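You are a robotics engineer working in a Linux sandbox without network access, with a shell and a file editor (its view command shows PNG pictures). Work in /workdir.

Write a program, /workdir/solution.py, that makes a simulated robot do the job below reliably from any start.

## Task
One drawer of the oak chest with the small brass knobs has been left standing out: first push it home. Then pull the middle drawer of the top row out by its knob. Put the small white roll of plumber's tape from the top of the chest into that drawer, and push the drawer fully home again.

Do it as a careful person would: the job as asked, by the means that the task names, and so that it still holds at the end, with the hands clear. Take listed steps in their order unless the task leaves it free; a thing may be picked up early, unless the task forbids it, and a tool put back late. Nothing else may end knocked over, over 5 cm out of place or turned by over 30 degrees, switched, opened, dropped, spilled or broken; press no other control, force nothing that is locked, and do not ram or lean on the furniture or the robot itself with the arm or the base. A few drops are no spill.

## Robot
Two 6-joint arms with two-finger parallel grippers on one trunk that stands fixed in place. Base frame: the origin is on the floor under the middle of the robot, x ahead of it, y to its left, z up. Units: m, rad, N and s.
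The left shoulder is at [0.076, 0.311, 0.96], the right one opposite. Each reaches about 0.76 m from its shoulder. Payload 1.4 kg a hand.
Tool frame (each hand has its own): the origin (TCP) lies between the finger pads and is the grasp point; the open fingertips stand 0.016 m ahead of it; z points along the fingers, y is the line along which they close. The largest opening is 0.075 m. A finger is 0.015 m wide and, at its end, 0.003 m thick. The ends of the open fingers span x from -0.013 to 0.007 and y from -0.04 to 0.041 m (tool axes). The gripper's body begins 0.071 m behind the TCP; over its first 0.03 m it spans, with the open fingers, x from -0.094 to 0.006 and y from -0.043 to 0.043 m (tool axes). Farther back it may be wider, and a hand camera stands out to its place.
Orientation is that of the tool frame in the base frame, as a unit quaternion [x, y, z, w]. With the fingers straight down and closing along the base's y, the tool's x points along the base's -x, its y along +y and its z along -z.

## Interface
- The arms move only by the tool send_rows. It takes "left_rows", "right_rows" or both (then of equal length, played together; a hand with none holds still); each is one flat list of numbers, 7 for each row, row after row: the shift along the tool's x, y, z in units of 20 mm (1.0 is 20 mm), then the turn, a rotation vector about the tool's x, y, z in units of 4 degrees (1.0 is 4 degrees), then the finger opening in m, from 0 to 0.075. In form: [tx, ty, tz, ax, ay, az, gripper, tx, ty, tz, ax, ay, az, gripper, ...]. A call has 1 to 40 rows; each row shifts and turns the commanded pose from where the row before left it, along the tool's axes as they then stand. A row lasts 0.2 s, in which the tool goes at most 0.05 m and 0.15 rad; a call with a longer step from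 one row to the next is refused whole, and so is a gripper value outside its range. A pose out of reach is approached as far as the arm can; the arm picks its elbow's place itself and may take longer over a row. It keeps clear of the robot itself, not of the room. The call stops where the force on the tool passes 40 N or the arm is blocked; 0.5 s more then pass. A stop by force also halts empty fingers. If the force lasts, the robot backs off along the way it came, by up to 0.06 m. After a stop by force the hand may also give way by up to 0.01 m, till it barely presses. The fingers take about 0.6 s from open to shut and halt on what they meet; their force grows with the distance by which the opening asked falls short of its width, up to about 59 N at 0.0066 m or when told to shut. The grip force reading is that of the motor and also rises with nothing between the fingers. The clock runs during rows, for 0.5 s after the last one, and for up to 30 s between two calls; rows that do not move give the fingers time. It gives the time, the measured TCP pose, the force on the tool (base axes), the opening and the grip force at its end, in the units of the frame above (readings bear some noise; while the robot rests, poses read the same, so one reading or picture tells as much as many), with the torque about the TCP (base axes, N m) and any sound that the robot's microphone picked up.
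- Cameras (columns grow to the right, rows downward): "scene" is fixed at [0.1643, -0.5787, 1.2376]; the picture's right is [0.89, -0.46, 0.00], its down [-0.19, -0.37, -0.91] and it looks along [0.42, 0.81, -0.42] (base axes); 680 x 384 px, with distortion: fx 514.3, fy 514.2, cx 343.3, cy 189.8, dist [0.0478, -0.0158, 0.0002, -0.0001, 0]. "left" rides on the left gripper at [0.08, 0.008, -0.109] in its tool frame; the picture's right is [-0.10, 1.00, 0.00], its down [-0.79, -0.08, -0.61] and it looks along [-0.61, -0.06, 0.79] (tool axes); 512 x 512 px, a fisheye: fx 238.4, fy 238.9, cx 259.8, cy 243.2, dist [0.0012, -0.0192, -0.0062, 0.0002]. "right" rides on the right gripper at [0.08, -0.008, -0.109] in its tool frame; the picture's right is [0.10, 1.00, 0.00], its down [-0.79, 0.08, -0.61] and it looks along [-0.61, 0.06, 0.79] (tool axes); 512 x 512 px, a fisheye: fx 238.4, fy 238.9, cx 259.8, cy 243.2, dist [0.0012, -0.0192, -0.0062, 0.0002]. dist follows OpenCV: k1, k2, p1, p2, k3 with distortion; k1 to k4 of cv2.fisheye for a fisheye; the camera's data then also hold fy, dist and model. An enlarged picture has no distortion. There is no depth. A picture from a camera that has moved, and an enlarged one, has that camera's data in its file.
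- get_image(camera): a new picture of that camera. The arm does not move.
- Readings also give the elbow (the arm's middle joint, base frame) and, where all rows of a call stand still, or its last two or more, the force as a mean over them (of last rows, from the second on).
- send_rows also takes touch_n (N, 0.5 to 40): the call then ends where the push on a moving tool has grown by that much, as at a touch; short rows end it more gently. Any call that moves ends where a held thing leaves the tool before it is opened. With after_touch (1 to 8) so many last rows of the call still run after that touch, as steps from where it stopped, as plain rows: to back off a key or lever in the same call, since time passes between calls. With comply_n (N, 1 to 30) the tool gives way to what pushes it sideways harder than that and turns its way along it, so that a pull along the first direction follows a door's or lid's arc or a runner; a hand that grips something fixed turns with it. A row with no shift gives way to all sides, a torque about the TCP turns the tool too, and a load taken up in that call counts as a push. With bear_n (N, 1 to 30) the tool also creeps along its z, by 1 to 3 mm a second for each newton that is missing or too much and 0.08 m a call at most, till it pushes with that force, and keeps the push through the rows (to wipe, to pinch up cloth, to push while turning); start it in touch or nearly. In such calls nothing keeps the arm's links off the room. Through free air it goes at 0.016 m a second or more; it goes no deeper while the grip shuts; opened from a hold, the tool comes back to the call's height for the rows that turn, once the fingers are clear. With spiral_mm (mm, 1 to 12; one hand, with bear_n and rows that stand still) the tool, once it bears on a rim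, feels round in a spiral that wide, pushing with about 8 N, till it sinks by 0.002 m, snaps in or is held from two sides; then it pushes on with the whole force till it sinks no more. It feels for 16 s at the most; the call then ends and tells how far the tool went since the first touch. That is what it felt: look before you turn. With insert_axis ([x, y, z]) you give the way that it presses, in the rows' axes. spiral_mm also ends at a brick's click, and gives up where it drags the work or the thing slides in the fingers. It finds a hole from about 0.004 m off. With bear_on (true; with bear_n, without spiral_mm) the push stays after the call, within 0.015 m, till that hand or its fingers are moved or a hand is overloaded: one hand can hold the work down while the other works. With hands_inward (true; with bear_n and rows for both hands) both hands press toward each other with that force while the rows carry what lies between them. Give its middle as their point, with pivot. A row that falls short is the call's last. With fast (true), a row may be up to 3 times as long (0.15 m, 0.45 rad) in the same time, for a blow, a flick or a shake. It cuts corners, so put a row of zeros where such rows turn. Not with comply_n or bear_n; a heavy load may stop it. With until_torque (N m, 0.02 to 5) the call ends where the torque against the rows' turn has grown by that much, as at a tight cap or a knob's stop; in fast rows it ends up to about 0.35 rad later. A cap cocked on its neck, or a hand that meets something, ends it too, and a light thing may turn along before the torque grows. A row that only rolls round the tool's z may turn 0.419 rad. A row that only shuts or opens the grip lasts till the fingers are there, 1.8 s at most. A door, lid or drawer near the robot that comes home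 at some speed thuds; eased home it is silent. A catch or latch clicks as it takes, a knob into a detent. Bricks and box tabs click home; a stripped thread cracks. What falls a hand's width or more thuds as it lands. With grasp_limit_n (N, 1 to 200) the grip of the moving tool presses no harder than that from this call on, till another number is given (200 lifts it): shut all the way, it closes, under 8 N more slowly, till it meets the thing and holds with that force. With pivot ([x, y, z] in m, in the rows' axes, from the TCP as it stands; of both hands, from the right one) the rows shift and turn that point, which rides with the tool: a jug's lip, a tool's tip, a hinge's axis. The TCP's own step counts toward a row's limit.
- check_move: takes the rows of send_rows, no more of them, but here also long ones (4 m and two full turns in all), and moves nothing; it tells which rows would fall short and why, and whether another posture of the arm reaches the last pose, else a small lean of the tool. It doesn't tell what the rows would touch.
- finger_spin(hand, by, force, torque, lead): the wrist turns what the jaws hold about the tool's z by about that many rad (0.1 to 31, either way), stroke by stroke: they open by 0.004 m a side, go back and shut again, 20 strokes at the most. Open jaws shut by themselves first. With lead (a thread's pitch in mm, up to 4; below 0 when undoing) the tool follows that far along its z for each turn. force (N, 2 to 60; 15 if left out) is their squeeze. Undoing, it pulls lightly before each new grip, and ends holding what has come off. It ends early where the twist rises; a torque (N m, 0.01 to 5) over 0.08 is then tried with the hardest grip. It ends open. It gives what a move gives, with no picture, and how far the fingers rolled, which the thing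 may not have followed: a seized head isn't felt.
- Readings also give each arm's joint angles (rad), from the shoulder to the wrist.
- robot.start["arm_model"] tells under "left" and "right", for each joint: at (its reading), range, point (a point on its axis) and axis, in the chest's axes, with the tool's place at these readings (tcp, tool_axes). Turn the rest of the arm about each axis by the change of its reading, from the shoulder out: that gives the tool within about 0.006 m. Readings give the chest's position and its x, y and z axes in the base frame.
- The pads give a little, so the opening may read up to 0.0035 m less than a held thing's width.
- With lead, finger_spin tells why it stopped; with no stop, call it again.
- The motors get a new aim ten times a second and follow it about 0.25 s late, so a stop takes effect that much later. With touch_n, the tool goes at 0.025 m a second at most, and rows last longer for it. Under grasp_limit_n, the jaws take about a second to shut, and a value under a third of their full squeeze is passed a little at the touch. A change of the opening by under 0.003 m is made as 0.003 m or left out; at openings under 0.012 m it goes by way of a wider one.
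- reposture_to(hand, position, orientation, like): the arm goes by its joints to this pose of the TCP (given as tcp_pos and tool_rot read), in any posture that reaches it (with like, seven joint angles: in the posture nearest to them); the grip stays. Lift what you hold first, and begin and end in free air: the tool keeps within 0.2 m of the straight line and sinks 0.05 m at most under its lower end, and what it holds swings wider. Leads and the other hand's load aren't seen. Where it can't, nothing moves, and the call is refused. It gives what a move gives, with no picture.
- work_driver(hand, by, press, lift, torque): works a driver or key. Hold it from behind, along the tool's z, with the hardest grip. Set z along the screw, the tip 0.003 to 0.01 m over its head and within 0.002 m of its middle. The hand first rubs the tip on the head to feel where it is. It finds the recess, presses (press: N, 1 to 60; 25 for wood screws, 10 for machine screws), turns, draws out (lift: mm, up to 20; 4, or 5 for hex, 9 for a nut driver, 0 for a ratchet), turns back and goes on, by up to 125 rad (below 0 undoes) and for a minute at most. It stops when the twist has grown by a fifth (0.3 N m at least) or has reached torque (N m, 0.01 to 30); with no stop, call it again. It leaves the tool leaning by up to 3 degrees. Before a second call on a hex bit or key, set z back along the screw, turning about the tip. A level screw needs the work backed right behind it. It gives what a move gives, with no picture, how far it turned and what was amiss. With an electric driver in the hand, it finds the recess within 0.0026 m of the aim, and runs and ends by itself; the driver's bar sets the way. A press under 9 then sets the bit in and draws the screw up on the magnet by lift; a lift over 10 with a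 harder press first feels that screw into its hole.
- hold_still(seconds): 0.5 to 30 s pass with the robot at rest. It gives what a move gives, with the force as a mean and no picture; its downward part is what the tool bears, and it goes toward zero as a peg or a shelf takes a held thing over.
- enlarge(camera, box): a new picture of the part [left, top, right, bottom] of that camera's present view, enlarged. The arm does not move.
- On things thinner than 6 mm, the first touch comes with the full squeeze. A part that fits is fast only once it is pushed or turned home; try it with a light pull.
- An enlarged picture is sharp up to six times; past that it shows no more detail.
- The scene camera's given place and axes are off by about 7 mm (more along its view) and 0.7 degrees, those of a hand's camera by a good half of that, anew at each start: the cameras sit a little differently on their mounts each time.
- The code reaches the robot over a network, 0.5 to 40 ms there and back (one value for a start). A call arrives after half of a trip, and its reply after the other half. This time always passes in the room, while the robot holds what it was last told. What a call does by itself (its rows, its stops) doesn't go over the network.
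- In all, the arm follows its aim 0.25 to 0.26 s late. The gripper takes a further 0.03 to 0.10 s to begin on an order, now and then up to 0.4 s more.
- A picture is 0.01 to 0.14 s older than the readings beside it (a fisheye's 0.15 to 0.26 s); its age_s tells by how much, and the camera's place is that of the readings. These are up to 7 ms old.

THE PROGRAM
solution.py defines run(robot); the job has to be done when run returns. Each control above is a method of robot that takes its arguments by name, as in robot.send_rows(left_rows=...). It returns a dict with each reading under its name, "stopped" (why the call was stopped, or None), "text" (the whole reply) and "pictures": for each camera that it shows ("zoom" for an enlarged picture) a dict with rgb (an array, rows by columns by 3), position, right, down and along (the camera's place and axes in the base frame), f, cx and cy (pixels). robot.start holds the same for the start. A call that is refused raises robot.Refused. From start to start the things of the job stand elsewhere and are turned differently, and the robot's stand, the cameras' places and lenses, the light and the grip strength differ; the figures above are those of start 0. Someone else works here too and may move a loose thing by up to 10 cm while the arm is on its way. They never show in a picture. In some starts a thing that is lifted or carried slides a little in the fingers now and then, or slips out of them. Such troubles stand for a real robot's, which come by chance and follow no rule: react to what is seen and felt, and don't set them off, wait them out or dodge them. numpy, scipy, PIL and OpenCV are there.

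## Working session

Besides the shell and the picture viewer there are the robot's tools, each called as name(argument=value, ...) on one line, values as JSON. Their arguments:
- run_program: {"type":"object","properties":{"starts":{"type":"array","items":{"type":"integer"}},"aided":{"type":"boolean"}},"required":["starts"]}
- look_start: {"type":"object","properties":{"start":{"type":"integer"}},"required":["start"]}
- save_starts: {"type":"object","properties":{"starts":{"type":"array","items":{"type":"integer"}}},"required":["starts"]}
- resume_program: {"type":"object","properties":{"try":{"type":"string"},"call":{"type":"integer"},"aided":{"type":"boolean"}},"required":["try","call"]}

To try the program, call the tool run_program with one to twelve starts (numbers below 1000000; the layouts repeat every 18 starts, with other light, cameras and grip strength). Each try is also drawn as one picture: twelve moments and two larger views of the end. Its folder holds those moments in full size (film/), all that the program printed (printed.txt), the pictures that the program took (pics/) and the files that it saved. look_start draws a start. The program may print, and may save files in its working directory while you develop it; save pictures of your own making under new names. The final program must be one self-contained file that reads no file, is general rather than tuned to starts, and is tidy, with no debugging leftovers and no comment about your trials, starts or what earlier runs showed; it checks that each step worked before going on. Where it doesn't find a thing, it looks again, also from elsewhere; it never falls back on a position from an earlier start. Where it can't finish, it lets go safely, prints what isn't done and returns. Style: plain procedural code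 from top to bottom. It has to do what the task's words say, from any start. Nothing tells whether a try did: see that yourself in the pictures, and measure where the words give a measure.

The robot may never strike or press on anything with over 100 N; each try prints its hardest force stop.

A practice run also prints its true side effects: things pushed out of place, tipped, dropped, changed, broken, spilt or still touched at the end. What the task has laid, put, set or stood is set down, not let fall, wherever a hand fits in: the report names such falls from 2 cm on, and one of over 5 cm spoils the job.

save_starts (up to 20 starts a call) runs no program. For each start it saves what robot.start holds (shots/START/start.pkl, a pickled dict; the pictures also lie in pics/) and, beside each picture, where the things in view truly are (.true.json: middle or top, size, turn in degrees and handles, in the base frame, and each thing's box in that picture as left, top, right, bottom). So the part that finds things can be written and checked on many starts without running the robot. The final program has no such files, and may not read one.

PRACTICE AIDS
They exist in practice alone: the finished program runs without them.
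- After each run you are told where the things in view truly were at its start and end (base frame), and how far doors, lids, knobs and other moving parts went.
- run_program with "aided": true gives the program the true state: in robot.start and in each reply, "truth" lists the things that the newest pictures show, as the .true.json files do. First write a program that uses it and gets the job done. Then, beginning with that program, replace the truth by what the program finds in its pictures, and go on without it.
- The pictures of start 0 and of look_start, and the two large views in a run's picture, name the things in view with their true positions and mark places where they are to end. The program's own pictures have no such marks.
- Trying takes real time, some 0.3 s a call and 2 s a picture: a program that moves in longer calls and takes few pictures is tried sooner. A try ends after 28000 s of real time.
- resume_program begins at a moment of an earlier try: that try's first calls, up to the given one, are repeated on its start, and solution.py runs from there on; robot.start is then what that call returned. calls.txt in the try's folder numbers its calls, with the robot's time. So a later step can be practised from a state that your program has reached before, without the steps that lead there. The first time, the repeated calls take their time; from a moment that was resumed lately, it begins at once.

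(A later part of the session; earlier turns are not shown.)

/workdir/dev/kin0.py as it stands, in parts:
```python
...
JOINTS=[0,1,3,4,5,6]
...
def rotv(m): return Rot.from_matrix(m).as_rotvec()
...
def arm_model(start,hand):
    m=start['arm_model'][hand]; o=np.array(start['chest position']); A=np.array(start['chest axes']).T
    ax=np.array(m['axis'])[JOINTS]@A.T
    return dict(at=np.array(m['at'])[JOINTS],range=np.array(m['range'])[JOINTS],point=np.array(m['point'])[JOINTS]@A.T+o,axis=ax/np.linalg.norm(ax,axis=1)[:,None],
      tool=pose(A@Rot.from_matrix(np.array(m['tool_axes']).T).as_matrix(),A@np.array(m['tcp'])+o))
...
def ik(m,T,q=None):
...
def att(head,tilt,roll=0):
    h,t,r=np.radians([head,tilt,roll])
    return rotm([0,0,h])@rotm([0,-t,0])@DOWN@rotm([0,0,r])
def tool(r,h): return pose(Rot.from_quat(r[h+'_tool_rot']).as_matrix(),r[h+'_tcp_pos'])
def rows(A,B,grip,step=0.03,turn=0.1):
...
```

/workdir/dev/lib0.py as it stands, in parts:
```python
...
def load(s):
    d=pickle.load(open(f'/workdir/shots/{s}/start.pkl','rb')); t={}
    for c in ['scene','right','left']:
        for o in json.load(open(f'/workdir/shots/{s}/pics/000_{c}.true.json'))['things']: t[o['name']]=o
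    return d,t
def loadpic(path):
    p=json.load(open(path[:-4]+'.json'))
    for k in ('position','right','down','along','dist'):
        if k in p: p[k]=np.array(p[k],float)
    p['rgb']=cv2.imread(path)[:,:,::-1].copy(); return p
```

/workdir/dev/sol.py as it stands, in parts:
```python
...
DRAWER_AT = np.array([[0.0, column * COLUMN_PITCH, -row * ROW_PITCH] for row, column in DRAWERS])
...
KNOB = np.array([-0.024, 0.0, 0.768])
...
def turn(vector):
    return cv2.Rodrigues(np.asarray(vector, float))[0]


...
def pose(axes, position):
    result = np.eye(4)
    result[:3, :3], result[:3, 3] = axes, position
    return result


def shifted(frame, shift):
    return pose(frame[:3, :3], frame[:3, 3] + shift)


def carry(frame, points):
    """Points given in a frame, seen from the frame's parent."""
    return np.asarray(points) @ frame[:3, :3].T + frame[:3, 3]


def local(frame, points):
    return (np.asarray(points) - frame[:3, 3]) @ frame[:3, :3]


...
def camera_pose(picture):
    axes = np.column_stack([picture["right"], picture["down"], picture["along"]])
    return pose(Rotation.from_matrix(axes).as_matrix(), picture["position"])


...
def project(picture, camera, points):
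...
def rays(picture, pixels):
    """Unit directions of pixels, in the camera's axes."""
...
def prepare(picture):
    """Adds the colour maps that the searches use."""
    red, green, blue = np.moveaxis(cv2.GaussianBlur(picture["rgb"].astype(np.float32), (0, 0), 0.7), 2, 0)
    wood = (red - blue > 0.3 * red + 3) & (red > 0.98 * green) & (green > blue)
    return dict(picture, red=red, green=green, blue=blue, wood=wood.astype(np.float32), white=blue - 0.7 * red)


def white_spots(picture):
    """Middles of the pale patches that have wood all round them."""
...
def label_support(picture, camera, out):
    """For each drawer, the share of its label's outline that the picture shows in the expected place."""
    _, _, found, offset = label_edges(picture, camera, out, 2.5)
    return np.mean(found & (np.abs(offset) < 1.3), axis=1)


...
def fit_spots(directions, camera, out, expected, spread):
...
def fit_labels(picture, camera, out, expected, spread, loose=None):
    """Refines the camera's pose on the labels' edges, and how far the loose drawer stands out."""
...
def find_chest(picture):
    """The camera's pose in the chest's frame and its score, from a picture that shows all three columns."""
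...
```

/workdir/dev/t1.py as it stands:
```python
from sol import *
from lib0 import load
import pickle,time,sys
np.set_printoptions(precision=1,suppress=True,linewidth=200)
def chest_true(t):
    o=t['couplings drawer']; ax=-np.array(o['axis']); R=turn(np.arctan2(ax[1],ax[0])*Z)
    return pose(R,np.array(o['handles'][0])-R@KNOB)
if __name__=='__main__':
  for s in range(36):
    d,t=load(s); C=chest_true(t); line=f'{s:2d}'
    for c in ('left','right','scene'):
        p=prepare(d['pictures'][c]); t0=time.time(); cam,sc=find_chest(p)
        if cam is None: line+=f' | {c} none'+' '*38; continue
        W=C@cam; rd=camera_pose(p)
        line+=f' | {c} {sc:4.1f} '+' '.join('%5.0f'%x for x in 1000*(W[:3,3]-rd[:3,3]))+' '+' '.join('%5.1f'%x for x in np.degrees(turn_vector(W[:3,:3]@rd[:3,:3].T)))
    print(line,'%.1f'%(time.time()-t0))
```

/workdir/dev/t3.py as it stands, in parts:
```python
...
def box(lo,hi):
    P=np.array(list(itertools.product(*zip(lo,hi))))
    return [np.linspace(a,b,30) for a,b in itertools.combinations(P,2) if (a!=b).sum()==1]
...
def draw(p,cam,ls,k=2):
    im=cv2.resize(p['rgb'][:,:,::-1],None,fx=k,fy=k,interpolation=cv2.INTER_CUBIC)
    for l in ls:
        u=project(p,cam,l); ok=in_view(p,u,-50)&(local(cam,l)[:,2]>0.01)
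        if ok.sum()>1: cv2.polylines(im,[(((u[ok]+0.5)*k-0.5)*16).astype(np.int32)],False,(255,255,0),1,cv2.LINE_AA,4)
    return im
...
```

View /workdir/dev/a.png

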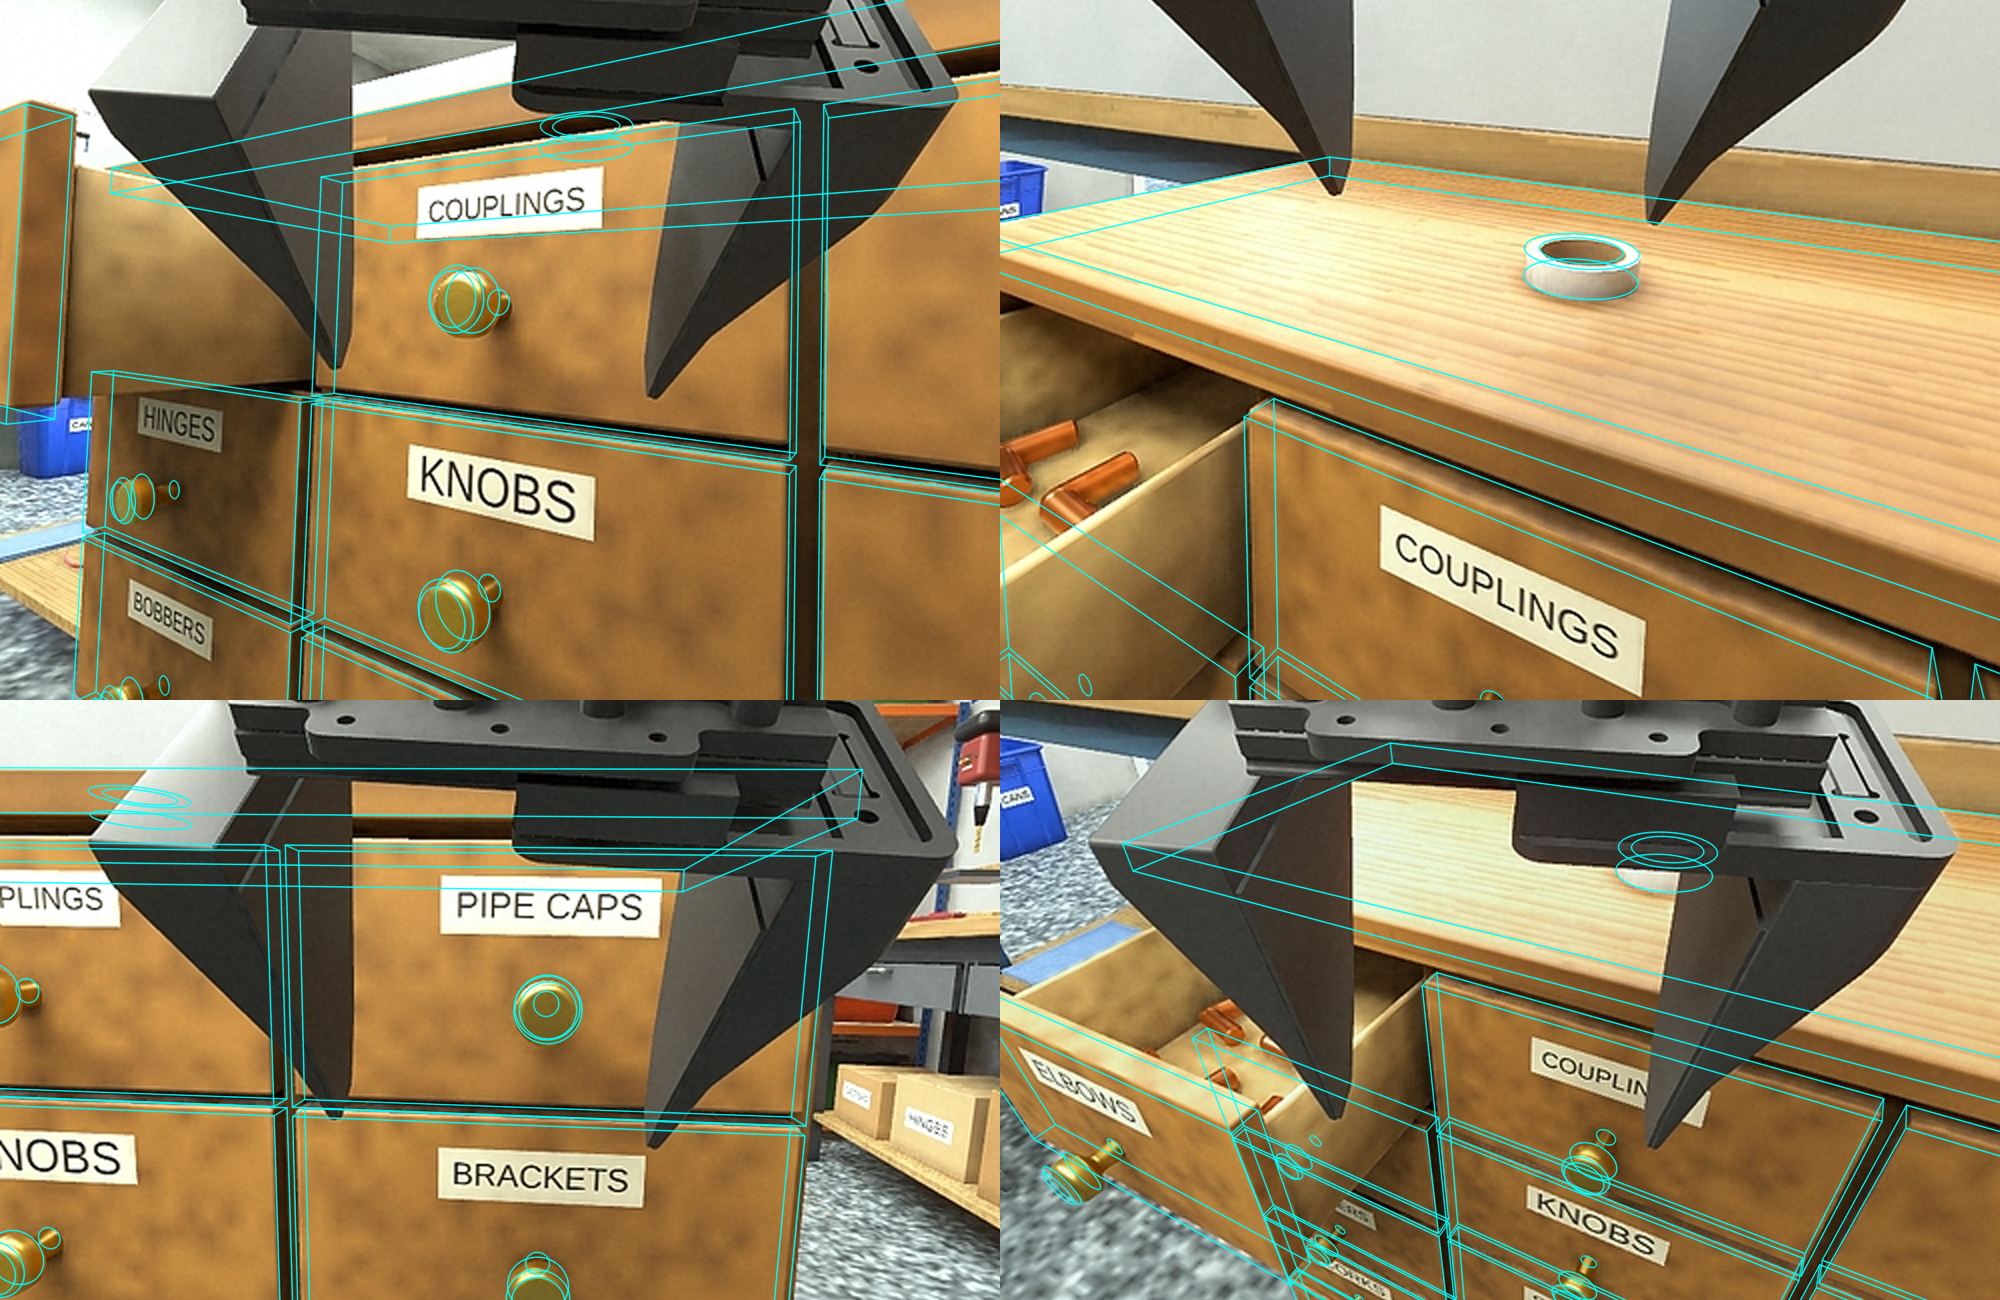

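```bash
cd /workdir; (cat dev/sol.py; sed -e 's/^def pose.*/def pose_(R,p):/' dev/kin0.py) > solution.py; cat >> solution.py <<'EOF'
np.set_printoptions(precision=4,suppress=True,linewidth=200)
def run(robot):
    r=robot.start; tr={o['name']:o for o in r['truth']}
    o=tr['couplings drawer']; ax=-np.array(o['axis']); R=turn(np.arctan2(ax[1],ax[0])*Z)
    C=pose(R,np.array(o['handles'][0])-R@KNOB); Ci=np.linalg.inv(C)
    h='right'; m=arm_model(r,h); log=[]; cmd=tool(r,h); E=np.eye(4)
    out=np.zeros(18); out[0]=0.12; sp=np.array([.01,.01,.01,.05,.05,.05])
    def go(G,g=0.075,step=0.03,fix=0,**kw):
        nonlocal cmd,r
        T=T0=C@G@np.linalg.inv(E)
        for i in range(fix+1):
            r=robot.send_rows(right_rows=rows(cmd,T,g,step)+[0,0,0,0,0,0,g],**kw); cmd=T; M=tool(r,h)
            q=np.array(r[h+'_joint angles'])[JOINTS]
            print('t',r['time_s'],'goal',G[:3,3],'err',M[:3,3]-T0[:3,3],np.degrees(rotv(M[:3,:3]@T0[:3,:3].T)).round(1),'dq',(q-ik(m,T,q)[0]).round(3),'F',r[h+'_contact_force'],r[h+'_gripper_width'],r[h+'_gripper_force'],r['stopped'],[x for x in r['text'].split('\n') if 'reach' in x or 'sound' in x or 'heard' in x])
            T=shifted(T,T0[:3,3]-M[:3,3])
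    def look(loose=None):
        nonlocal E,out
        p0=robot.get_image(camera=h); p=prepare(p0['pictures'][h]); mount=np.linalg.inv(tool(r,h))@camera_pose(p)
        ex=Ci@tool(r,h)@E@mount
        if not log: ex=find_chest(p)[0]
        cam=fit_spots(rays(p,white_spots(p)),ex,out,ex,sp); cam,out=fit_labels(p,cam,out,ex,sp,loose)
        E=np.linalg.inv(tool(r,h))@C@cam@np.linalg.inv(mount)
        print('   look tcp',(cam@np.linalg.inv(mount))[:3,3],'E',E[:3,3],np.degrees(rotv(E[:3,:3])).round(1),out[:2],[o['now'] for o in p0['truth'] if o['name']=='couplings drawer'])
        log.append((r,p0,cam))
    go(pose(att(0,40),KNOB+[-0.15,0,0.05])); look()
    go(pose(att(0,60),KNOB+[-0.04,0,0])); look()
    go(pose(att(0,60),KNOB+[-0.003,0,0]),fix=2); look()
    r=robot.send_rows(right_rows=[0,0,0,0,0,0,0.0]); print(r['text']); look()
    for d in (0.01,0.02,0.03,0.05,0.1,0.15,0.18):
        go(pose(att(0,60),KNOB+[-0.003-d,0,0]),0.0,0.01)
    out[1]=-((Ci@tool(r,h)@E)[0,3]-KNOB[0]+0.003); look(1)
    go(pose(att(0,60),KNOB+[-0.003-out[1],0,0]),0.0,0.01)
    go(pose(att(0,60),KNOB+[-0.003-out[1],0,0]),0.075,0.01); look(1)
    go(pose(att(0,60),KNOB+[-0.03-out[1],0,0])); 
    go(pose(att(20,30),KNOB+[-0.03-out[1],0,0.12])); look(1)
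    go(pose(att(20,0),KNOB+[0.11-out[1],0,0.12])); look(1)
    log.append(robot.get_image(camera='scene'))
    print([ (o['name'],o['centre'],o.get('size')) for o in log[-1]['truth']])
    go(pose(att(20,30),KNOB+[-0.03-out[1],0,0.12]))
    go(pose(att(0,60),KNOB+[-0.03-out[1],0,0])); 
    for d in (0.15,0.1,0.05,0.02,0.01,0,-0.005,-0.01,-0.015,-0.02,-0.025,-0.03):
        go(pose(att(0,60),KNOB+[-d,0,0]),0.075,0.01 if d>0.01 else 0.003)
        if np.linalg.norm(r[h+'_contact_force'])>30: break
    out[1]=0; look(1)
    go(pose(att(0,60),KNOB+[-0.04,0,0])); look(1)
    go(pose(att(0,60),KNOB+[0.04,0,0]),step=0.004,touch_n=10); print(r['text']); a=tool(r,h)
    r=robot.send_rows(right_rows=[0,0,0,0,0,0,0.075]*2); print(tool(r,h)[:3,3]-a[:3,3],r[h+'_contact_force'])
    r=robot.send_rows(right_rows=rows(a,shifted(a,[-0.05,0,0]),0.075)); print(tool(r,h)[:3,3]-a[:3,3],r[h+'_contact_force'])
    pickle.dump(log,open('log.pkl','wb'))
EOF
```

```text
(no output)
```

run_program(starts=[32], aided=true)

```text
start 32: the program crashed; ended at 26 s after 27 calls; force stops 0; side effects: none; picture: runs/005_start32/film.png
truly, at the start (base frame, m): elbows drawer middle [0.589, 0.167, 0.765], slid to 0.12 (shut 0.0, open 0.2); couplings drawer middle [0.709, -0.05, 0.765], slid to 0.0 (shut 0.0, open 0.2); thread tape middle [0.656, 0.073, 0.866], turned 30.0 degrees; pipe caps drawer middle [0.709, -0.267, 0.765], slid to 0.0 (shut 0.0, open 0.2); brackets drawer middle [0.709, -0.267, 0.655], slid to 0.0 (shut 0.0, open 0.2)
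truly, at the end (base frame, m): elbows drawer middle [0.589, 0.167, 0.765], slid to 0.12 (shut 0.0, open 0.2); couplings drawer middle [0.539, -0.05, 0.765], slid to 0.1695 (shut 0.0, open 0.2); thread tape middle [0.656, 0.073, 0.866], turned 30.0 degrees; couplings drawer compartment top [0.585, -0.05, 0.736], turned -90.0 degrees; copper coupling middle [0.475, -0.033, 0.751], turned -98.0 degrees; copper coupling middle [0.479, -0.065, 0.751], turned -83.0 degrees; copper coupling middle [0.477, 0.0, 0.751], turned -87.0 degrees; copper coupling middle [0.485, -0.097, 0.751], turned -95.0 degrees; copper coupling middle [0.479, 0.029, 0.751], turned -102.0 degrees; copper elbow middle [0.543, 0.122, 0.744], turned -84.0 degrees; copper elbow middle [0.545, 0.174, 0.744], turned -98.0 degrees; copper elbow middle [0.617, 0.172, 0.744], turned -95.0 degrees; copper elbow middle [0.539, 0.231, 0.744], turned -83.0 degrees; knobs drawer middle [0.709, -0.05, 0.655], slid to 0.0 (shut 0.0, open 0.2); pipe caps drawer middle [0.709, -0.267, 0.765], slid to 0.0 (shut 0.0, open 0.2); copper elbow middle [0.617, 0.231, 0.744], turned -105.0 degrees
truly, parts that move: elbows drawer slides from 0 (shut) to 200 (open) mm: 120 at the start, 120 to 120 on the way, 120 at the end; couplings drawer slides from 0 (shut) to 200 (open) mm: 0 at the start, 0 to 169.5 on the way, 169.5 at the end; pipe caps drawer slides from 0 (shut) to 200 (open) mm: 0 at the start, 0 to 0 on the way, 0 at the end; brackets drawer slides from 0 (shut) to 200 (open) mm: 0 at the start, 0 to 0 on the way, 0 at the end; knobs drawer slides from 0 (shut) to 200 (open) mm: 0 at the start, 0 to 0 on the way, 0 at the end; hinges drawer slides from 0 (shut) to 200 (open) mm: 0 at the start, 0 to 0 on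 the way, 0 at the end; sinkers drawer slides from 0 (shut) to 200 (open) mm: 0 at the start, 0 to 0 on the way, 0 at the end; line drawer slides from 0 (shut) to 200 (open) mm: 0 at the start, 0 to 0 on the way, 0 at the end
oal [-0.077  0.     0.768] err [0.0085 0.0038 0.0004] [ 0.8 -1.6  0.7] dq [-0.006  0.021 -0.019 -0.042 -0.01  -0.017] F [6.9, 3.5, -4.5] 0.0232 54.7 None []
t 15.5 goal [-0.127  0.     0.768] err [0.0088 0.0025 0.0007] [ 0.7 -1.4  0.9] dq [-0.009  0.017 -0.012 -0.046 -0.014 -0.023] F [5.8, 2.2, -4.2] 0.0232 54.6 None []
t 17.4 goal [-0.177  0.     0.768] err [0.0101 0.0015 0.0018] [ 0.6 -1.1  0.8] dq [-0.017  0.013 -0.012 -0.043 -0.018 -0.034] F [6.0, 1.2, -3.2] 0.0232 54.8 None []
t 18.7 goal [-0.207  0.     0.768] err [0.0111 0.0009 0.0028] [ 0.4 -1.3  0.6] dq [-0.019  0.012 -0.01  -0.05  -0.012 -0.04 ] F [6.7, 0.4, -4.9] 0.0232 54.5 None []
   look tcp [-0.1951  0.0029  0.7686] E [ 0.0018  0.0054 -0.0055] [-2.9 -1.6  2.2] [0.12  0.169] [0.1695]
t 19.9 goal [-0.196  0.     0.768] err [0.0022 0.0012 0.0001] [ 0.7 -0.3 -0.3] dq [-0.003  0.005 -0.003 -0.013 -0.003  0.003] F [0.5, 1.4, -1.3] 0.0232 55.0 None []
t 21.2 goal [-0.196  0.     0.768] err [ 0.0007 -0.0004 -0.0014] [ 0.1  0.1 -0.2] dq [-0.003  0.005 -0.003  0.    -0.003  0.003] F [0.0, 2.0, -1.5] 0.0751 0.1 None []
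   look tcp [-0.1972  0.0011  0.7666] E [ 0.0027  0.0068 -0.0073] [-3.2 -1.6  2.1] [0.12   0.1699] [0.1695]
t 22.2 goal [-0.2239  0.      0.768 ] err [-0.0004 -0.0032 -0.0058] [-0.4  0.6  0.4] dq [-0.008  0.014  0.007 -0.016 -0.012 -0.012] F [0.4, -0.6, 0.0] 0.0751 0.0 None []
t 24.4 goal [-0.2239  0.      0.888 ] err [-0.0023 -0.0035 -0.0045] [-0.7  0.5 -0.2] dq [-0.001  0.003  0.011  0.     0.006  0.001] F [-2.3, -1.0, -1.6] 0.0751 0.0 None []
   look tcp [-0.2275 -0.      0.88  ] E [ 0.0043  0.0107 -0.0044] [-3.  -2.9  1.2] [0.12   0.1693] [0.1695]
t 25.9 goal [-0.0833  0.      0.888 ] err [-0.0401  0.0008  0.0053] [  3.2 -10.5   0. ] dq [ 0.049 -0.015 -0.07   0.11   0.041  0.047] F [-0.8, -1.0, 1.3] 0.0751 0.1 None ['right hand out of reach, approached as far as the arm can: row 5 (row 5: joint 4 at its end (1 is at the shoulder); short by 0.02 m and 0.07 rad)']
   look tcp [-0.1148  0.0084  0.8843] E [-0.0059  0.0154  0.0049] [-3.5 -3.3  0.4] [0.12   0.1697] [0.1695]
Traceback (most recent call last):
  File "solution.py", line 366, in run
    print([ (o['name'],o['centre'],o.get('size')) for o in log[-1]['truth']])
                       ~^^^^^^^^^^
KeyError: 'centre'
```

```bash
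cd /workdir; grep -v '^left\|^chest' runs/005*/printed.txt | head -52 | cut -c1-700
```

```text
t 2.6 goal [-0.174  0.     0.818] err [-0.0005 -0.0017 -0.0002] [-0.2  0.3  0.5] dq [-0.005 -0.004  0.004  0.    -0.008 -0.012] F [-2.2, -1.8, 1.8] 0.0751 0.0 None []
   look tcp [-0.181   0.0052  0.8193] E [ 0.004   0.007  -0.0052] [-3.4 -1.8  1.8] [0.12 0.  ] [0.0]
t 4.7 goal [-0.064  0.     0.768] err [-0.0031  0.001   0.0021] [0.2 0.2 0.5] dq [ 0.004 -0.015  0.014  0.003 -0.005  0.002] F [-3.0, -1.9, 1.5] 0.0751 0.0 None []
   look tcp [-0.0672 -0.0017  0.7741] E [ 0.0007  0.0042 -0.0072] [-3.1 -2.4  1.7] [0.12 0.  ] [0.0]
t 5.9 goal [-0.027  0.     0.768] err [0.0006 0.0001 0.0066] [ 0.4 -0.7 -0.2] dq [ 0.002 -0.017  0.01  -0.004  0.004  0.005] F [-3.5, -2.5, 2.1] 0.0751 0.0 None []
t 6.9 goal [-0.027  0.     0.768] err [-0.0011 -0.0008 -0.0018] [ 0.1 -0.  -0.3] dq [ 0.001 -0.015  0.005  0.01   0.004  0.004] F [-5.9, -2.6, 1.1] 0.0751 0.1 None []
t 7.8 goal [-0.027  0.     0.768] err [0.0005 0.0006 0.0001] [ 0.2 -0.3 -0.3] dq [ 0.001 -0.013  0.007  0.004  0.004  0.004] F [-4.2, -3.3, 2.3] 0.0751 0.0 None []
   look tcp [-0.0262 -0.0008  0.7685] E [ 0.0003  0.0028 -0.0072] [-3.1 -2.5  1.7] [0.12 0.  ] [0.0]
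time_s: 9.0
right_tcp_pos: [0.5852, -0.0513, 0.7647]
right_tool_rot: [0.001, 0.875, -0.026, 0.484]
right_contact_force: [-2.1, -1.0, 2.2]
right_mean force: [-2.05, -0.96, 1.11]
right_wrist_torque: [0.19, -0.09, 0.0]
right_gripper_width: 0.0232
right_gripper_force: 54.9
right_joint angles: [0.564, 0.979, 0.0, 1.583, -0.337, 2.086, 0.309]
right_elbow: [0.262, -0.172, 1.1068]
right joints allow a turn about the tool's z of: [1.745, -2.443]
   look tcp [-0.0261  0.0023  0.768 ] E [ 0.0005  0.0032 -0.0073] [-3.1 -2.5  1.6] [0.12 0.  ] [0.0]
t 10.2 goal [-0.037  0.     0.768] err [0.0068 0.0046 0.0003] [ 0.8 -1.3  0.6] dq [-0.001  0.018 -0.018 -0.033 -0.009 -0.009] F [6.6, 3.7, -4.5] 0.0232 54.9 None []
t 11.3 goal [-0.047  0.     0.768] err [0.0076 0.0045 0.0002] [ 0.8 -1.5  0.7] dq [-0.001  0.02  -0.019 -0.036 -0.009 -0.012] F [7.7, 3.9, -4.4] 0.0232 54.6 None []
t 12.4 goal [-0.057  0.     0.768] err [0.0079 0.0041 0.0003] [ 0.8 -1.6  0.7] dq [-0.004  0.022 -0.017 -0.039 -0.01  -0.014] F [7.5, 4.4, -4.8] 0.0232 55.2 None []
t 13.6 goal [-0.077  0.     0.768] err [0.0085 0.0038 0.0004] [ 0.8 -1.6  0.7] dq [-0.006  0.021 -0.019 -0.042 -0.01  -0.017] F [6.9, 3.5, -4.5] 0.0232 54.7 None []
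t 15.5 goal [-0.127  0.     0.768] err [0.0088 0.0025 0.0007] [ 0.7 -1.4  0.9] dq [-0.009  0.017 -0.012 -0.046 -0.014 -0.023] F [5.8, 2.2, -4.2] 0.0232 54.6 None []
t 17.4 goal [-0.177  0.     0.768] err [0.0101 0.0015 0.0018] [ 0.6 -1.1  0.8] dq [-0.017  0.013 -0.012 -0.043 -0.018 -0.034] F [6.0, 1.2, -3.2] 0.0232 54.8 None []
t 18.7 goal [-0.207  0.     0.768] err [0.0111 0.0009 0.0028] [ 0.4 -1.3  0.6] dq [-0.019  0.012 -0.01  -0.05  -0.012 -0.04 ] F [6.7, 0.4, -4.9] 0.0232 54.5 None []
   look tcp [-0.1951  0.0029  0.7686] E [ 0.0018  0.0054 -0.0055] [-2.9 -1.6  2.2] [0.12  0.169] [0.1695]
t 19.9 goal [-0.196  0.     0.768] err [0.0022 0.0012 0.0001] [ 0.7 -0.3 -0.3] dq [-0.003  0.005 -0.003 -0.013 -0.003  0.003] F [0.5, 1.4, -1.3] 0.0232 55.0 None []
t 21.2 goal [-0.196  0.     0.768] err [ 0.0007 -0.0004 -0.0014] [ 0.1  0.1 -0.2] dq [-0.003  0.005 -0.003  0.    -0.003  0.003] F [0.0, 2.0, -1.5] 0.0751 0.1 None []
   look tcp [-0.1972  0.0011  0.7666] E [ 0.0027  0.0068 -0.0073] [-3.2 -1.6  2.1] [0.12   0.1699] [0.1695]
t 22.2 goal [-0.2239  0.      0.768 ] err [-0.0004 -0.0032 -0.0058] [-0.4  0.6  0.4] dq [-0.008  0.014  0.007 -0.016 -0.012 -0.012] F [0.4, -0.6, 0.0] 0.0751 0.0 None []
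t 24.4 goal [-0.2239  0.      0.888 ] err [-0.0023 -0.0035 -0.0045] [-0.7  0.5 -0.2] dq [-0.001  0.003  0.011  0.     0.006  0.001] F [-2.3, -1.0, -1.6] 0.0751 0.0 None []
   look tcp [-0.2275 -0.      0.88  ] E [ 0.0043  0.0107 -0.0044] [-3.  -2.9  1.2] [0.12   0.1693] [0.1695]
t 25.9 goal [-0.0833  0.      0.888 ] err [-0.0401  0.0008  0.0053] [  3.2 -10.5   0. ] dq [ 0.049 -0.015 -0.07   0.11   0.041  0.047] F [-0.8, -1.0, 1.3] 0.0751 0.1 None ['right hand out of reach, approached as far as the arm can: row 5 (row 5: joint 4 at its end (1 is at the shoulder); short by 0.02 m and 0.07 rad)']
   look tcp [-0.1148  0.0084  0.8843] E [-0.0059  0.0154  0.0049] [-3.5 -3.3  0.4] [0.12   0.1697] [0.1695]
Traceback (most recent call last):
  File "solution.py", line 366, in run
    print([ (o['name'],o['centre'],o.get('size')) for o in log[-1]['truth']])
                       ~^^^^^^^^^^
KeyError: 'centre'
```

```bash
cd /workdir; ls runs/005*/pics | grep png | tail -5; python3 -c "
import cv2,numpy as np,glob
f=sorted(glob.glob('runs/005*/pics/*.png'))[-3:]
a=[cv2.imread(x) for x in f]
s=cv2.resize(a[2][184:384,220:440],(563,512),interpolation=cv2.INTER_CUBIC)
cv2.imwrite('dev/a.png',np.hstack([a[0][::-1,::-1],a[1][::-1,::-1],s]))"
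```

```text
021_right.png
024_right.png
028_right.png
030_right.png
031_scene.png
```

View /workdir/dev/a.png

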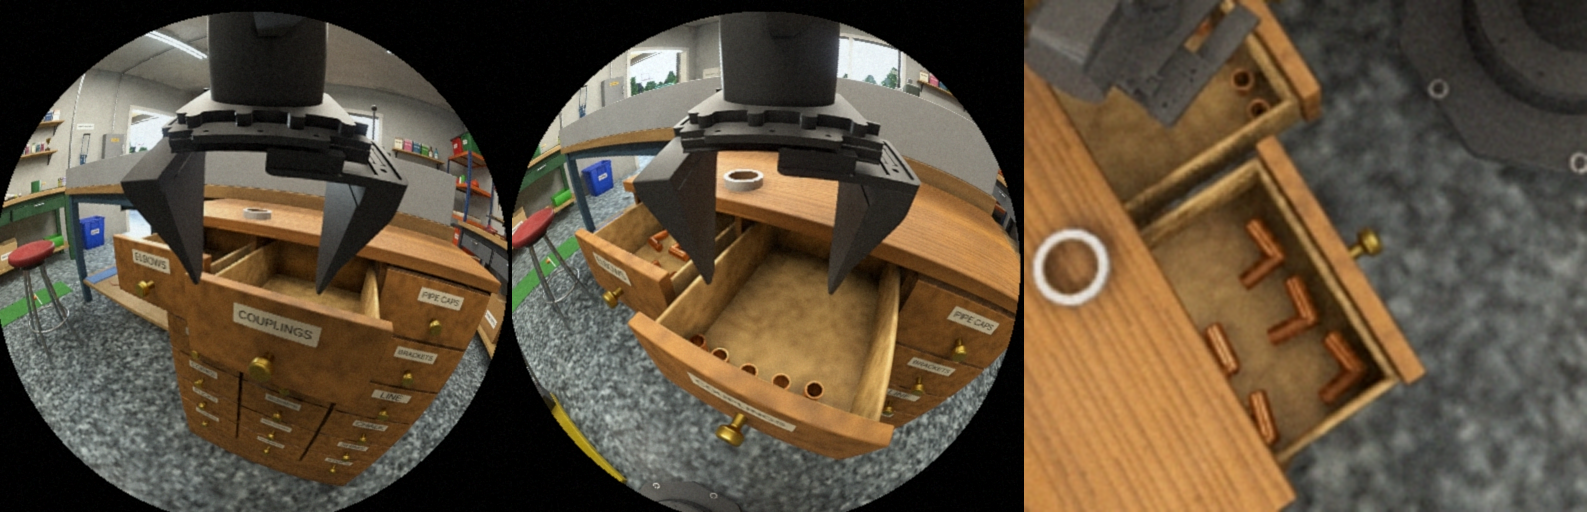

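```bash
cd /workdir; (cat dev/sol.py; sed -e 's/^def pose.*/def pose_(R,p):/' dev/kin0.py) > solution.py; cat >> solution.py <<'EOF'
np.set_printoptions(precision=4,suppress=True,linewidth=200)
def run(robot):
    r=robot.start; h='right'; cmd=tool(r,h); log=[]; sc=r['pictures']['scene']
    def chk(T):
        mid=pose(T[:3,:3],[0.42,T[1,3],T[2,3]])
        return robot.check_move(right_rows=rows(cmd,mid,0.03,0.1,0.4)+rows(mid,T,0.03,0.01))['text'],len(rows(cmd,mid,0.03,0.1,0.4))//7
    for t in (35,45,60):
        for s in (0,30):
            print(t,s,[str(x)[:330] for x in chk(pose(turn(np.radians(s)*X)@att(0,t),[0.2,-0.1,0.768]))])
    def go(T,g):
        nonlocal cmd,r
        r=robot.send_rows(right_rows=rows(cmd,T,g)+[0,0,0,0,0,0,g]*3); cmd=T
        u=project(sc,camera_pose(sc),carry(tool(r,h),[-0.0,0,-0.09]))
        z=robot.enlarge(camera='scene',box=[int(u[0]-120),max(0,int(u[1]-125)),int(u[0]+120),min(383,int(u[1]+125))])['pictures']['zoom']
        log.append((r,z))
    d=np.array([0.36,-0.3])-sc['position'][:2]; a=np.degrees(np.arctan2(d[1],d[0]))
    go(pose(att(a-90,0),[0.36,-0.3,0.90]),0.075)
    go(pose(att(a,0),[0.36,-0.3,0.90]),0.075)
    go(pose(att(a,0),[0.36,-0.3,0.90]),0.0)
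    go(pose(att(a-180,0),[0.36,-0.3,0.90]),0.052)
    pickle.dump(log,open('log.pkl','wb'))
EOF
```

```text
(no output)
```

run_program(starts=[27], aided=true)

```text
start 27: the program ran to its end; ended at 16 s after 14 calls; force stops 0; side effects: none; picture: runs/006_start27/film.png
truly, at the start (base frame, m): elbows drawer middle [0.539, 0.167, 0.765], slid to 0.12 (shut 0.0, open 0.2); couplings drawer middle [0.659, -0.05, 0.765], slid to 0.0 (shut 0.0, open 0.2); thread tape middle [0.594, 0.101, 0.866], turned 33.0 degrees; pipe caps drawer middle [0.659, -0.267, 0.765], slid to 0.0 (shut 0.0, open 0.2); brackets drawer middle [0.659, -0.267, 0.655], slid to 0.0 (shut 0.0, open 0.2); knobs drawer middle [0.659, -0.05, 0.655], slid to 0.0 (shut 0.0, open 0.2); line drawer middle [0.659, -0.267, 0.545], slid to 0.0 (shut 0.0, open 0.2)
truly, at the end (base frame, m): elbows drawer middle [0.539, 0.167, 0.765], slid to 0.12 (shut 0.0, open 0.2); couplings drawer middle [0.659, -0.05, 0.765], slid to 0.0 (shut 0.0, open 0.2); thread tape middle [0.594, 0.101, 0.866], turned 33.0 degrees; pipe caps drawer middle [0.659, -0.267, 0.765], slid to 0.0 (shut 0.0, open 0.2); brackets drawer middle [0.659, -0.267, 0.655], slid to 0.0 (shut 0.0, open 0.2)
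truly, parts that move: elbows drawer slides from 0 (shut) to 200 (open) mm: 120 at the start, 120 to 120 on the way, 120 at the end; couplings drawer slides from 0 (shut) to 200 (open) mm: 0 at the start, 0 to 0 on the way, 0 at the end; pipe caps drawer slides from 0 (shut) to 200 (open) mm: 0 at the start, 0 to 0 on the way, 0 at the end; brackets drawer slides from 0 (shut) to 200 (open) mm: 0 at the start, 0 to 0 on the way, 0 at the end; knobs drawer slides from 0 (shut) to 200 (open) mm: 0 at the start, 0 to 0 on the way, 0 at the end; line drawer slides from 0 (shut) to 200 (open) mm: 0 at the start, 0 to 0 on the way, 0 at the end
35 0 ["right hand would fall short: row 14, 15, 16, 17, 18, 19, 20, 21, 22, 23, 24, 25 (row 14: the arm would meet the robot's body; short by 0.009 m and 0.0 rad; no clear posture reaches the last pose from here; it does with the tool turned by [0.0, 0.524, 0.0] rad about the base axes)", '3']
35 30 ["right hand would fall short: row 14, 15, 16, 17, 18, 19, 20, 21, 22, 23, 24, 25 (row 14: the arm would meet the robot's body; short by 0.009 m and 0.0 rad; no clear posture reaches the last pose from here)", '3']
45 0 ["right hand would fall short: row 14, 15, 16, 17, 18, 19, 20, 21, 22, 23, 24, 25 (row 14: the arm would meet the robot's body; short by 0.013 m and 0.0 rad; no clear posture reaches the last pose from here)", '3']
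45 30 ["right hand would fall short: row 14, 15, 16, 17, 18, 19, 20, 21, 22, 23, 24, 25 (row 14: the arm would meet the robot's body; short by 0.012 m and 0.0 rad; no clear posture reaches the last pose from here)", '3']
60 0 ["right hand would fall short: row 16, 17, 18, 19, 20, 21, 22, 23, 24, 25 (row 16: the arm would meet the robot's body; short by 0.008 m and 0.0 rad; no clear posture reaches the last pose from here)", '3']
60 30 ['right hand would fall short: row 13, 14, 15, 16, 17, 18, 19, 20, 21, 22, 23, 24, 25 (row 13: joint 4 at its end (1 is at the shoulder); short by 0.011 m and 0.0 rad; no clear posture reaches the last pose from here)', '3']
```

```bash
cd /workdir/dev; cat > t4.py <<'EOF'
from sol import *
from kin0 import tool
import pickle,glob
L=pickle.load(open(glob.glob('../runs/006*/log.pkl')[0],'rb')); ims=[]
for i,(r,z) in enumerate(L):
    T=tool(r,'right'); k=2.6
    w=0.125 if i==0 else 0.08
    u,v=np.meshgrid(np.arange(-w,w,0.001/k),np.arange(-0.22,0.04,0.001/k))
    P=np.stack([u,0*u-0.02,v],-1) if i==0 else np.stack([0*u-(0.06 if i==3 else 0),u,v],-1)
    px=project(z,camera_pose(z),carry(T,P)).astype(np.float32)
    im=cv2.remap(z['rgb'][:,:,::-1],px[...,0],px[...,1],cv2.INTER_CUBIC); im=(255*(im/255.)**0.55).astype(np.uint8)
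    for g in np.arange(-0.12,0.121,0.02):
        x=int((g+w)*1000*k); cv2.line(im,(x,0),(x,2000),(0,160,255),1); cv2.putText(im,'%d'%round(g*1000),(x+2,12),0,0.4,(0,0,255),1)
    for g in np.arange(-0.2,0.04,0.02):
        y=int((g+0.22)*1000*k); cv2.line(im,(0,y),(2000,y),(0,160,255),1); cv2.putText(im,'%d'%round(g*1000),(2,y-2),0,0.4,(0,0,255),1)
    ims.append(im)
cv2.imwrite('a.png',np.hstack(ims))
EOF
python3 t4.py
```

```text
(no output)
```

View /workdir/dev/a.png

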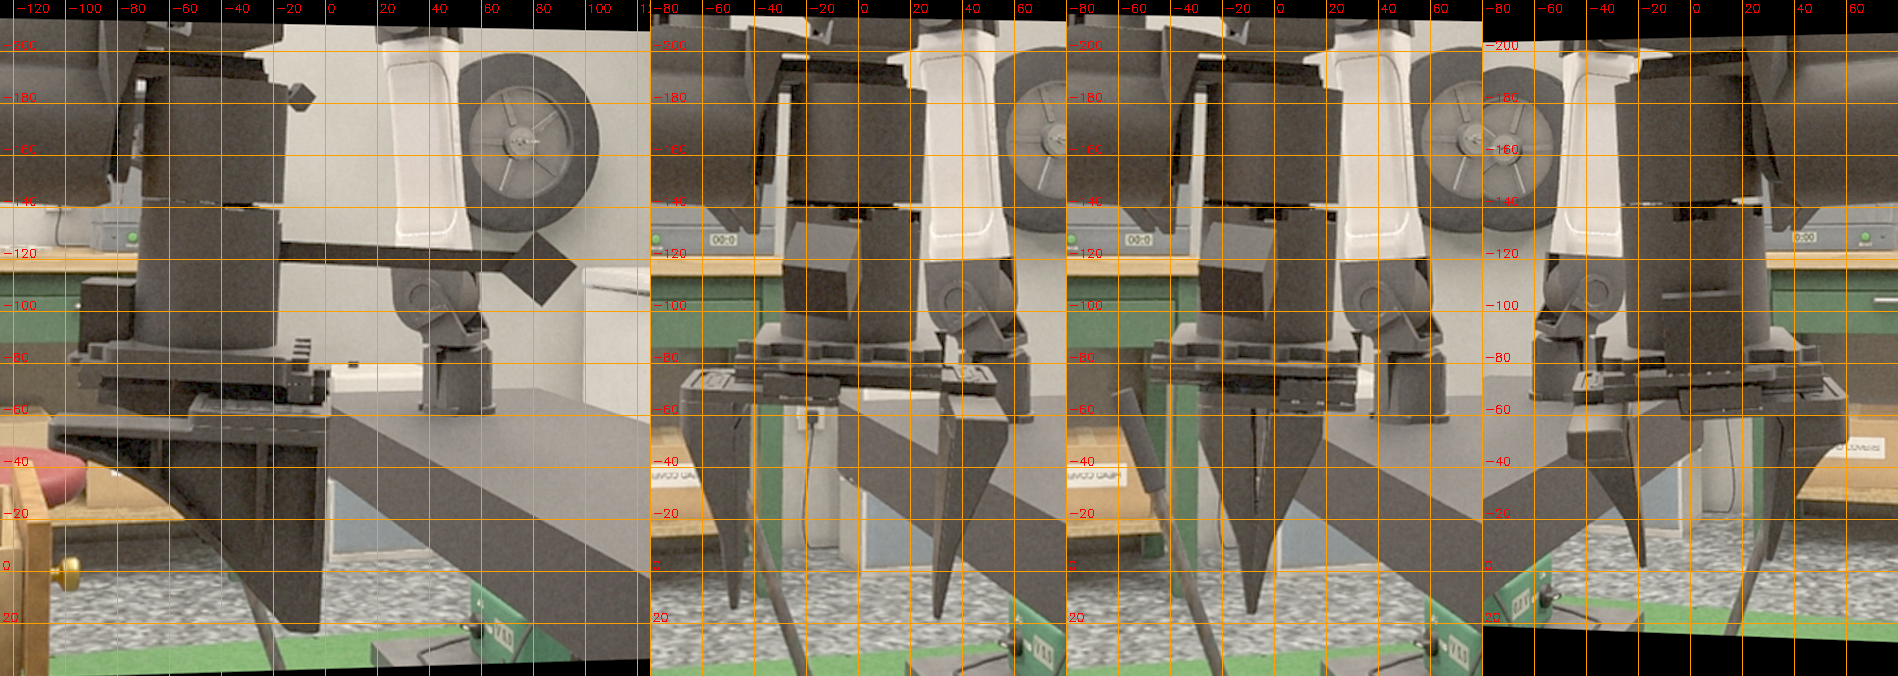

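```bash
cd /workdir/dev; cat > t5.py <<'EOF'
from sol import *
from lib0 import load,loadpic
from t1 import chest_true
from t3 import box,draw
import pickle
np.set_printoptions(precision=4,suppress=True,linewidth=200)
def tri(obs):
    A=np.zeros((3,3));b=np.zeros(3)
    for s,uv in obs:
        p=load(s)[0]['pictures']['scene']; c=camera_pose(p); d=c[:3,:3]@rays(p,uv); M=np.eye(3)-np.outer(d,d); A+=M;b+=M@c[:3,3]
    return np.linalg.solve(A,b)
print('plate top',tri([(7,(434,242)),(3,(519,194)),(15,(160,122)),(32,(953/1.7,523/1.7)),(0,(93,172)),(1,(261,126))]))
print('plate bottom',tri([(7,(431,276)),(3,(516,233)),(32,(975/1.7,523/1.7))]))
print('pole foot',tri([(3,(415,133)),(15,(170,340)),(32,(880/1.7,120/1.7)),(8,(60,180))]))
C=chest_true(load(14)[1])
print('board top left end',local(C,tri([(4,(311,4)),(13,(303,29)),(8,(548,9))])))
print('bench top left end',local(C,tri([(4,(312,36)),(13,(301,57)),(8,(545,43))])))
out=np.zeros(18); out[0]=0.12; out[1]=0.1695; sp=np.array([.01,.01,.01,.05,.05,.05])
ims=[]
for n in ('028','030'):
    p=prepare(loadpic(f'../runs/005_start32/pics/{n}_right.png')); rd=np.linalg.inv(C)@camera_pose(p)
    if n=='028':
        p0=prepare(loadpic(f'../runs/005_start32/pics/002_right.png')); E=np.linalg.inv(np.linalg.inv(C)@camera_pose(p0))@find_chest(p0)[0]
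    ex=rd@E
    cam=fit_spots(rays(p,white_spots(p)),ex,out,ex,sp); cam,_=fit_labels(p,cam,out,ex,sp); print(cam[:3,3]-ex[:3,3],label_support(p,cam,out).round(1))
    l=box([0.007,-0.337,0.842],[0.30,0.337,0.86])
    for i in range(3):
        o=DRAWER_AT[i]-out[i]*X
        l+=box(o+[0,-0.1045,0.725],o+[0.014,0.1045,0.832])
        if out[i]: l+=box(o+[0.02,-0.094,0.736],o+[0.26,0.094,0.818])
    ims.append(draw(p,cam,l,2.2)[::-1,::-1][330:1030,60:1060])
cv2.imwrite('a.png',np.hstack(ims))
EOF
python3 t5.py
```

```text
plate top [0.1628 0.4235 0.8581]
plate bottom [0.161  0.4332 0.8041]
pole foot [-0.0381  0.0009  0.8642]
board top left end [0.3259 1.7437 1.0124]
bench top left end [0.3506 1.8523 0.866 ]
[-0.002   0.003  -0.0038] [1.  1.  1.  0.  0.3 1.  0.3 0.  1.  1.  1.  1.  1.  1.  1.  1.  1.  1. ]
[ 0.0022  0.0036 -0.0042] [1.  0.1 0.  0.  0.  0.4 0.  0.  0.2 0.  0.  0.  0.  0.  0.  0.  0.  0. ]
```

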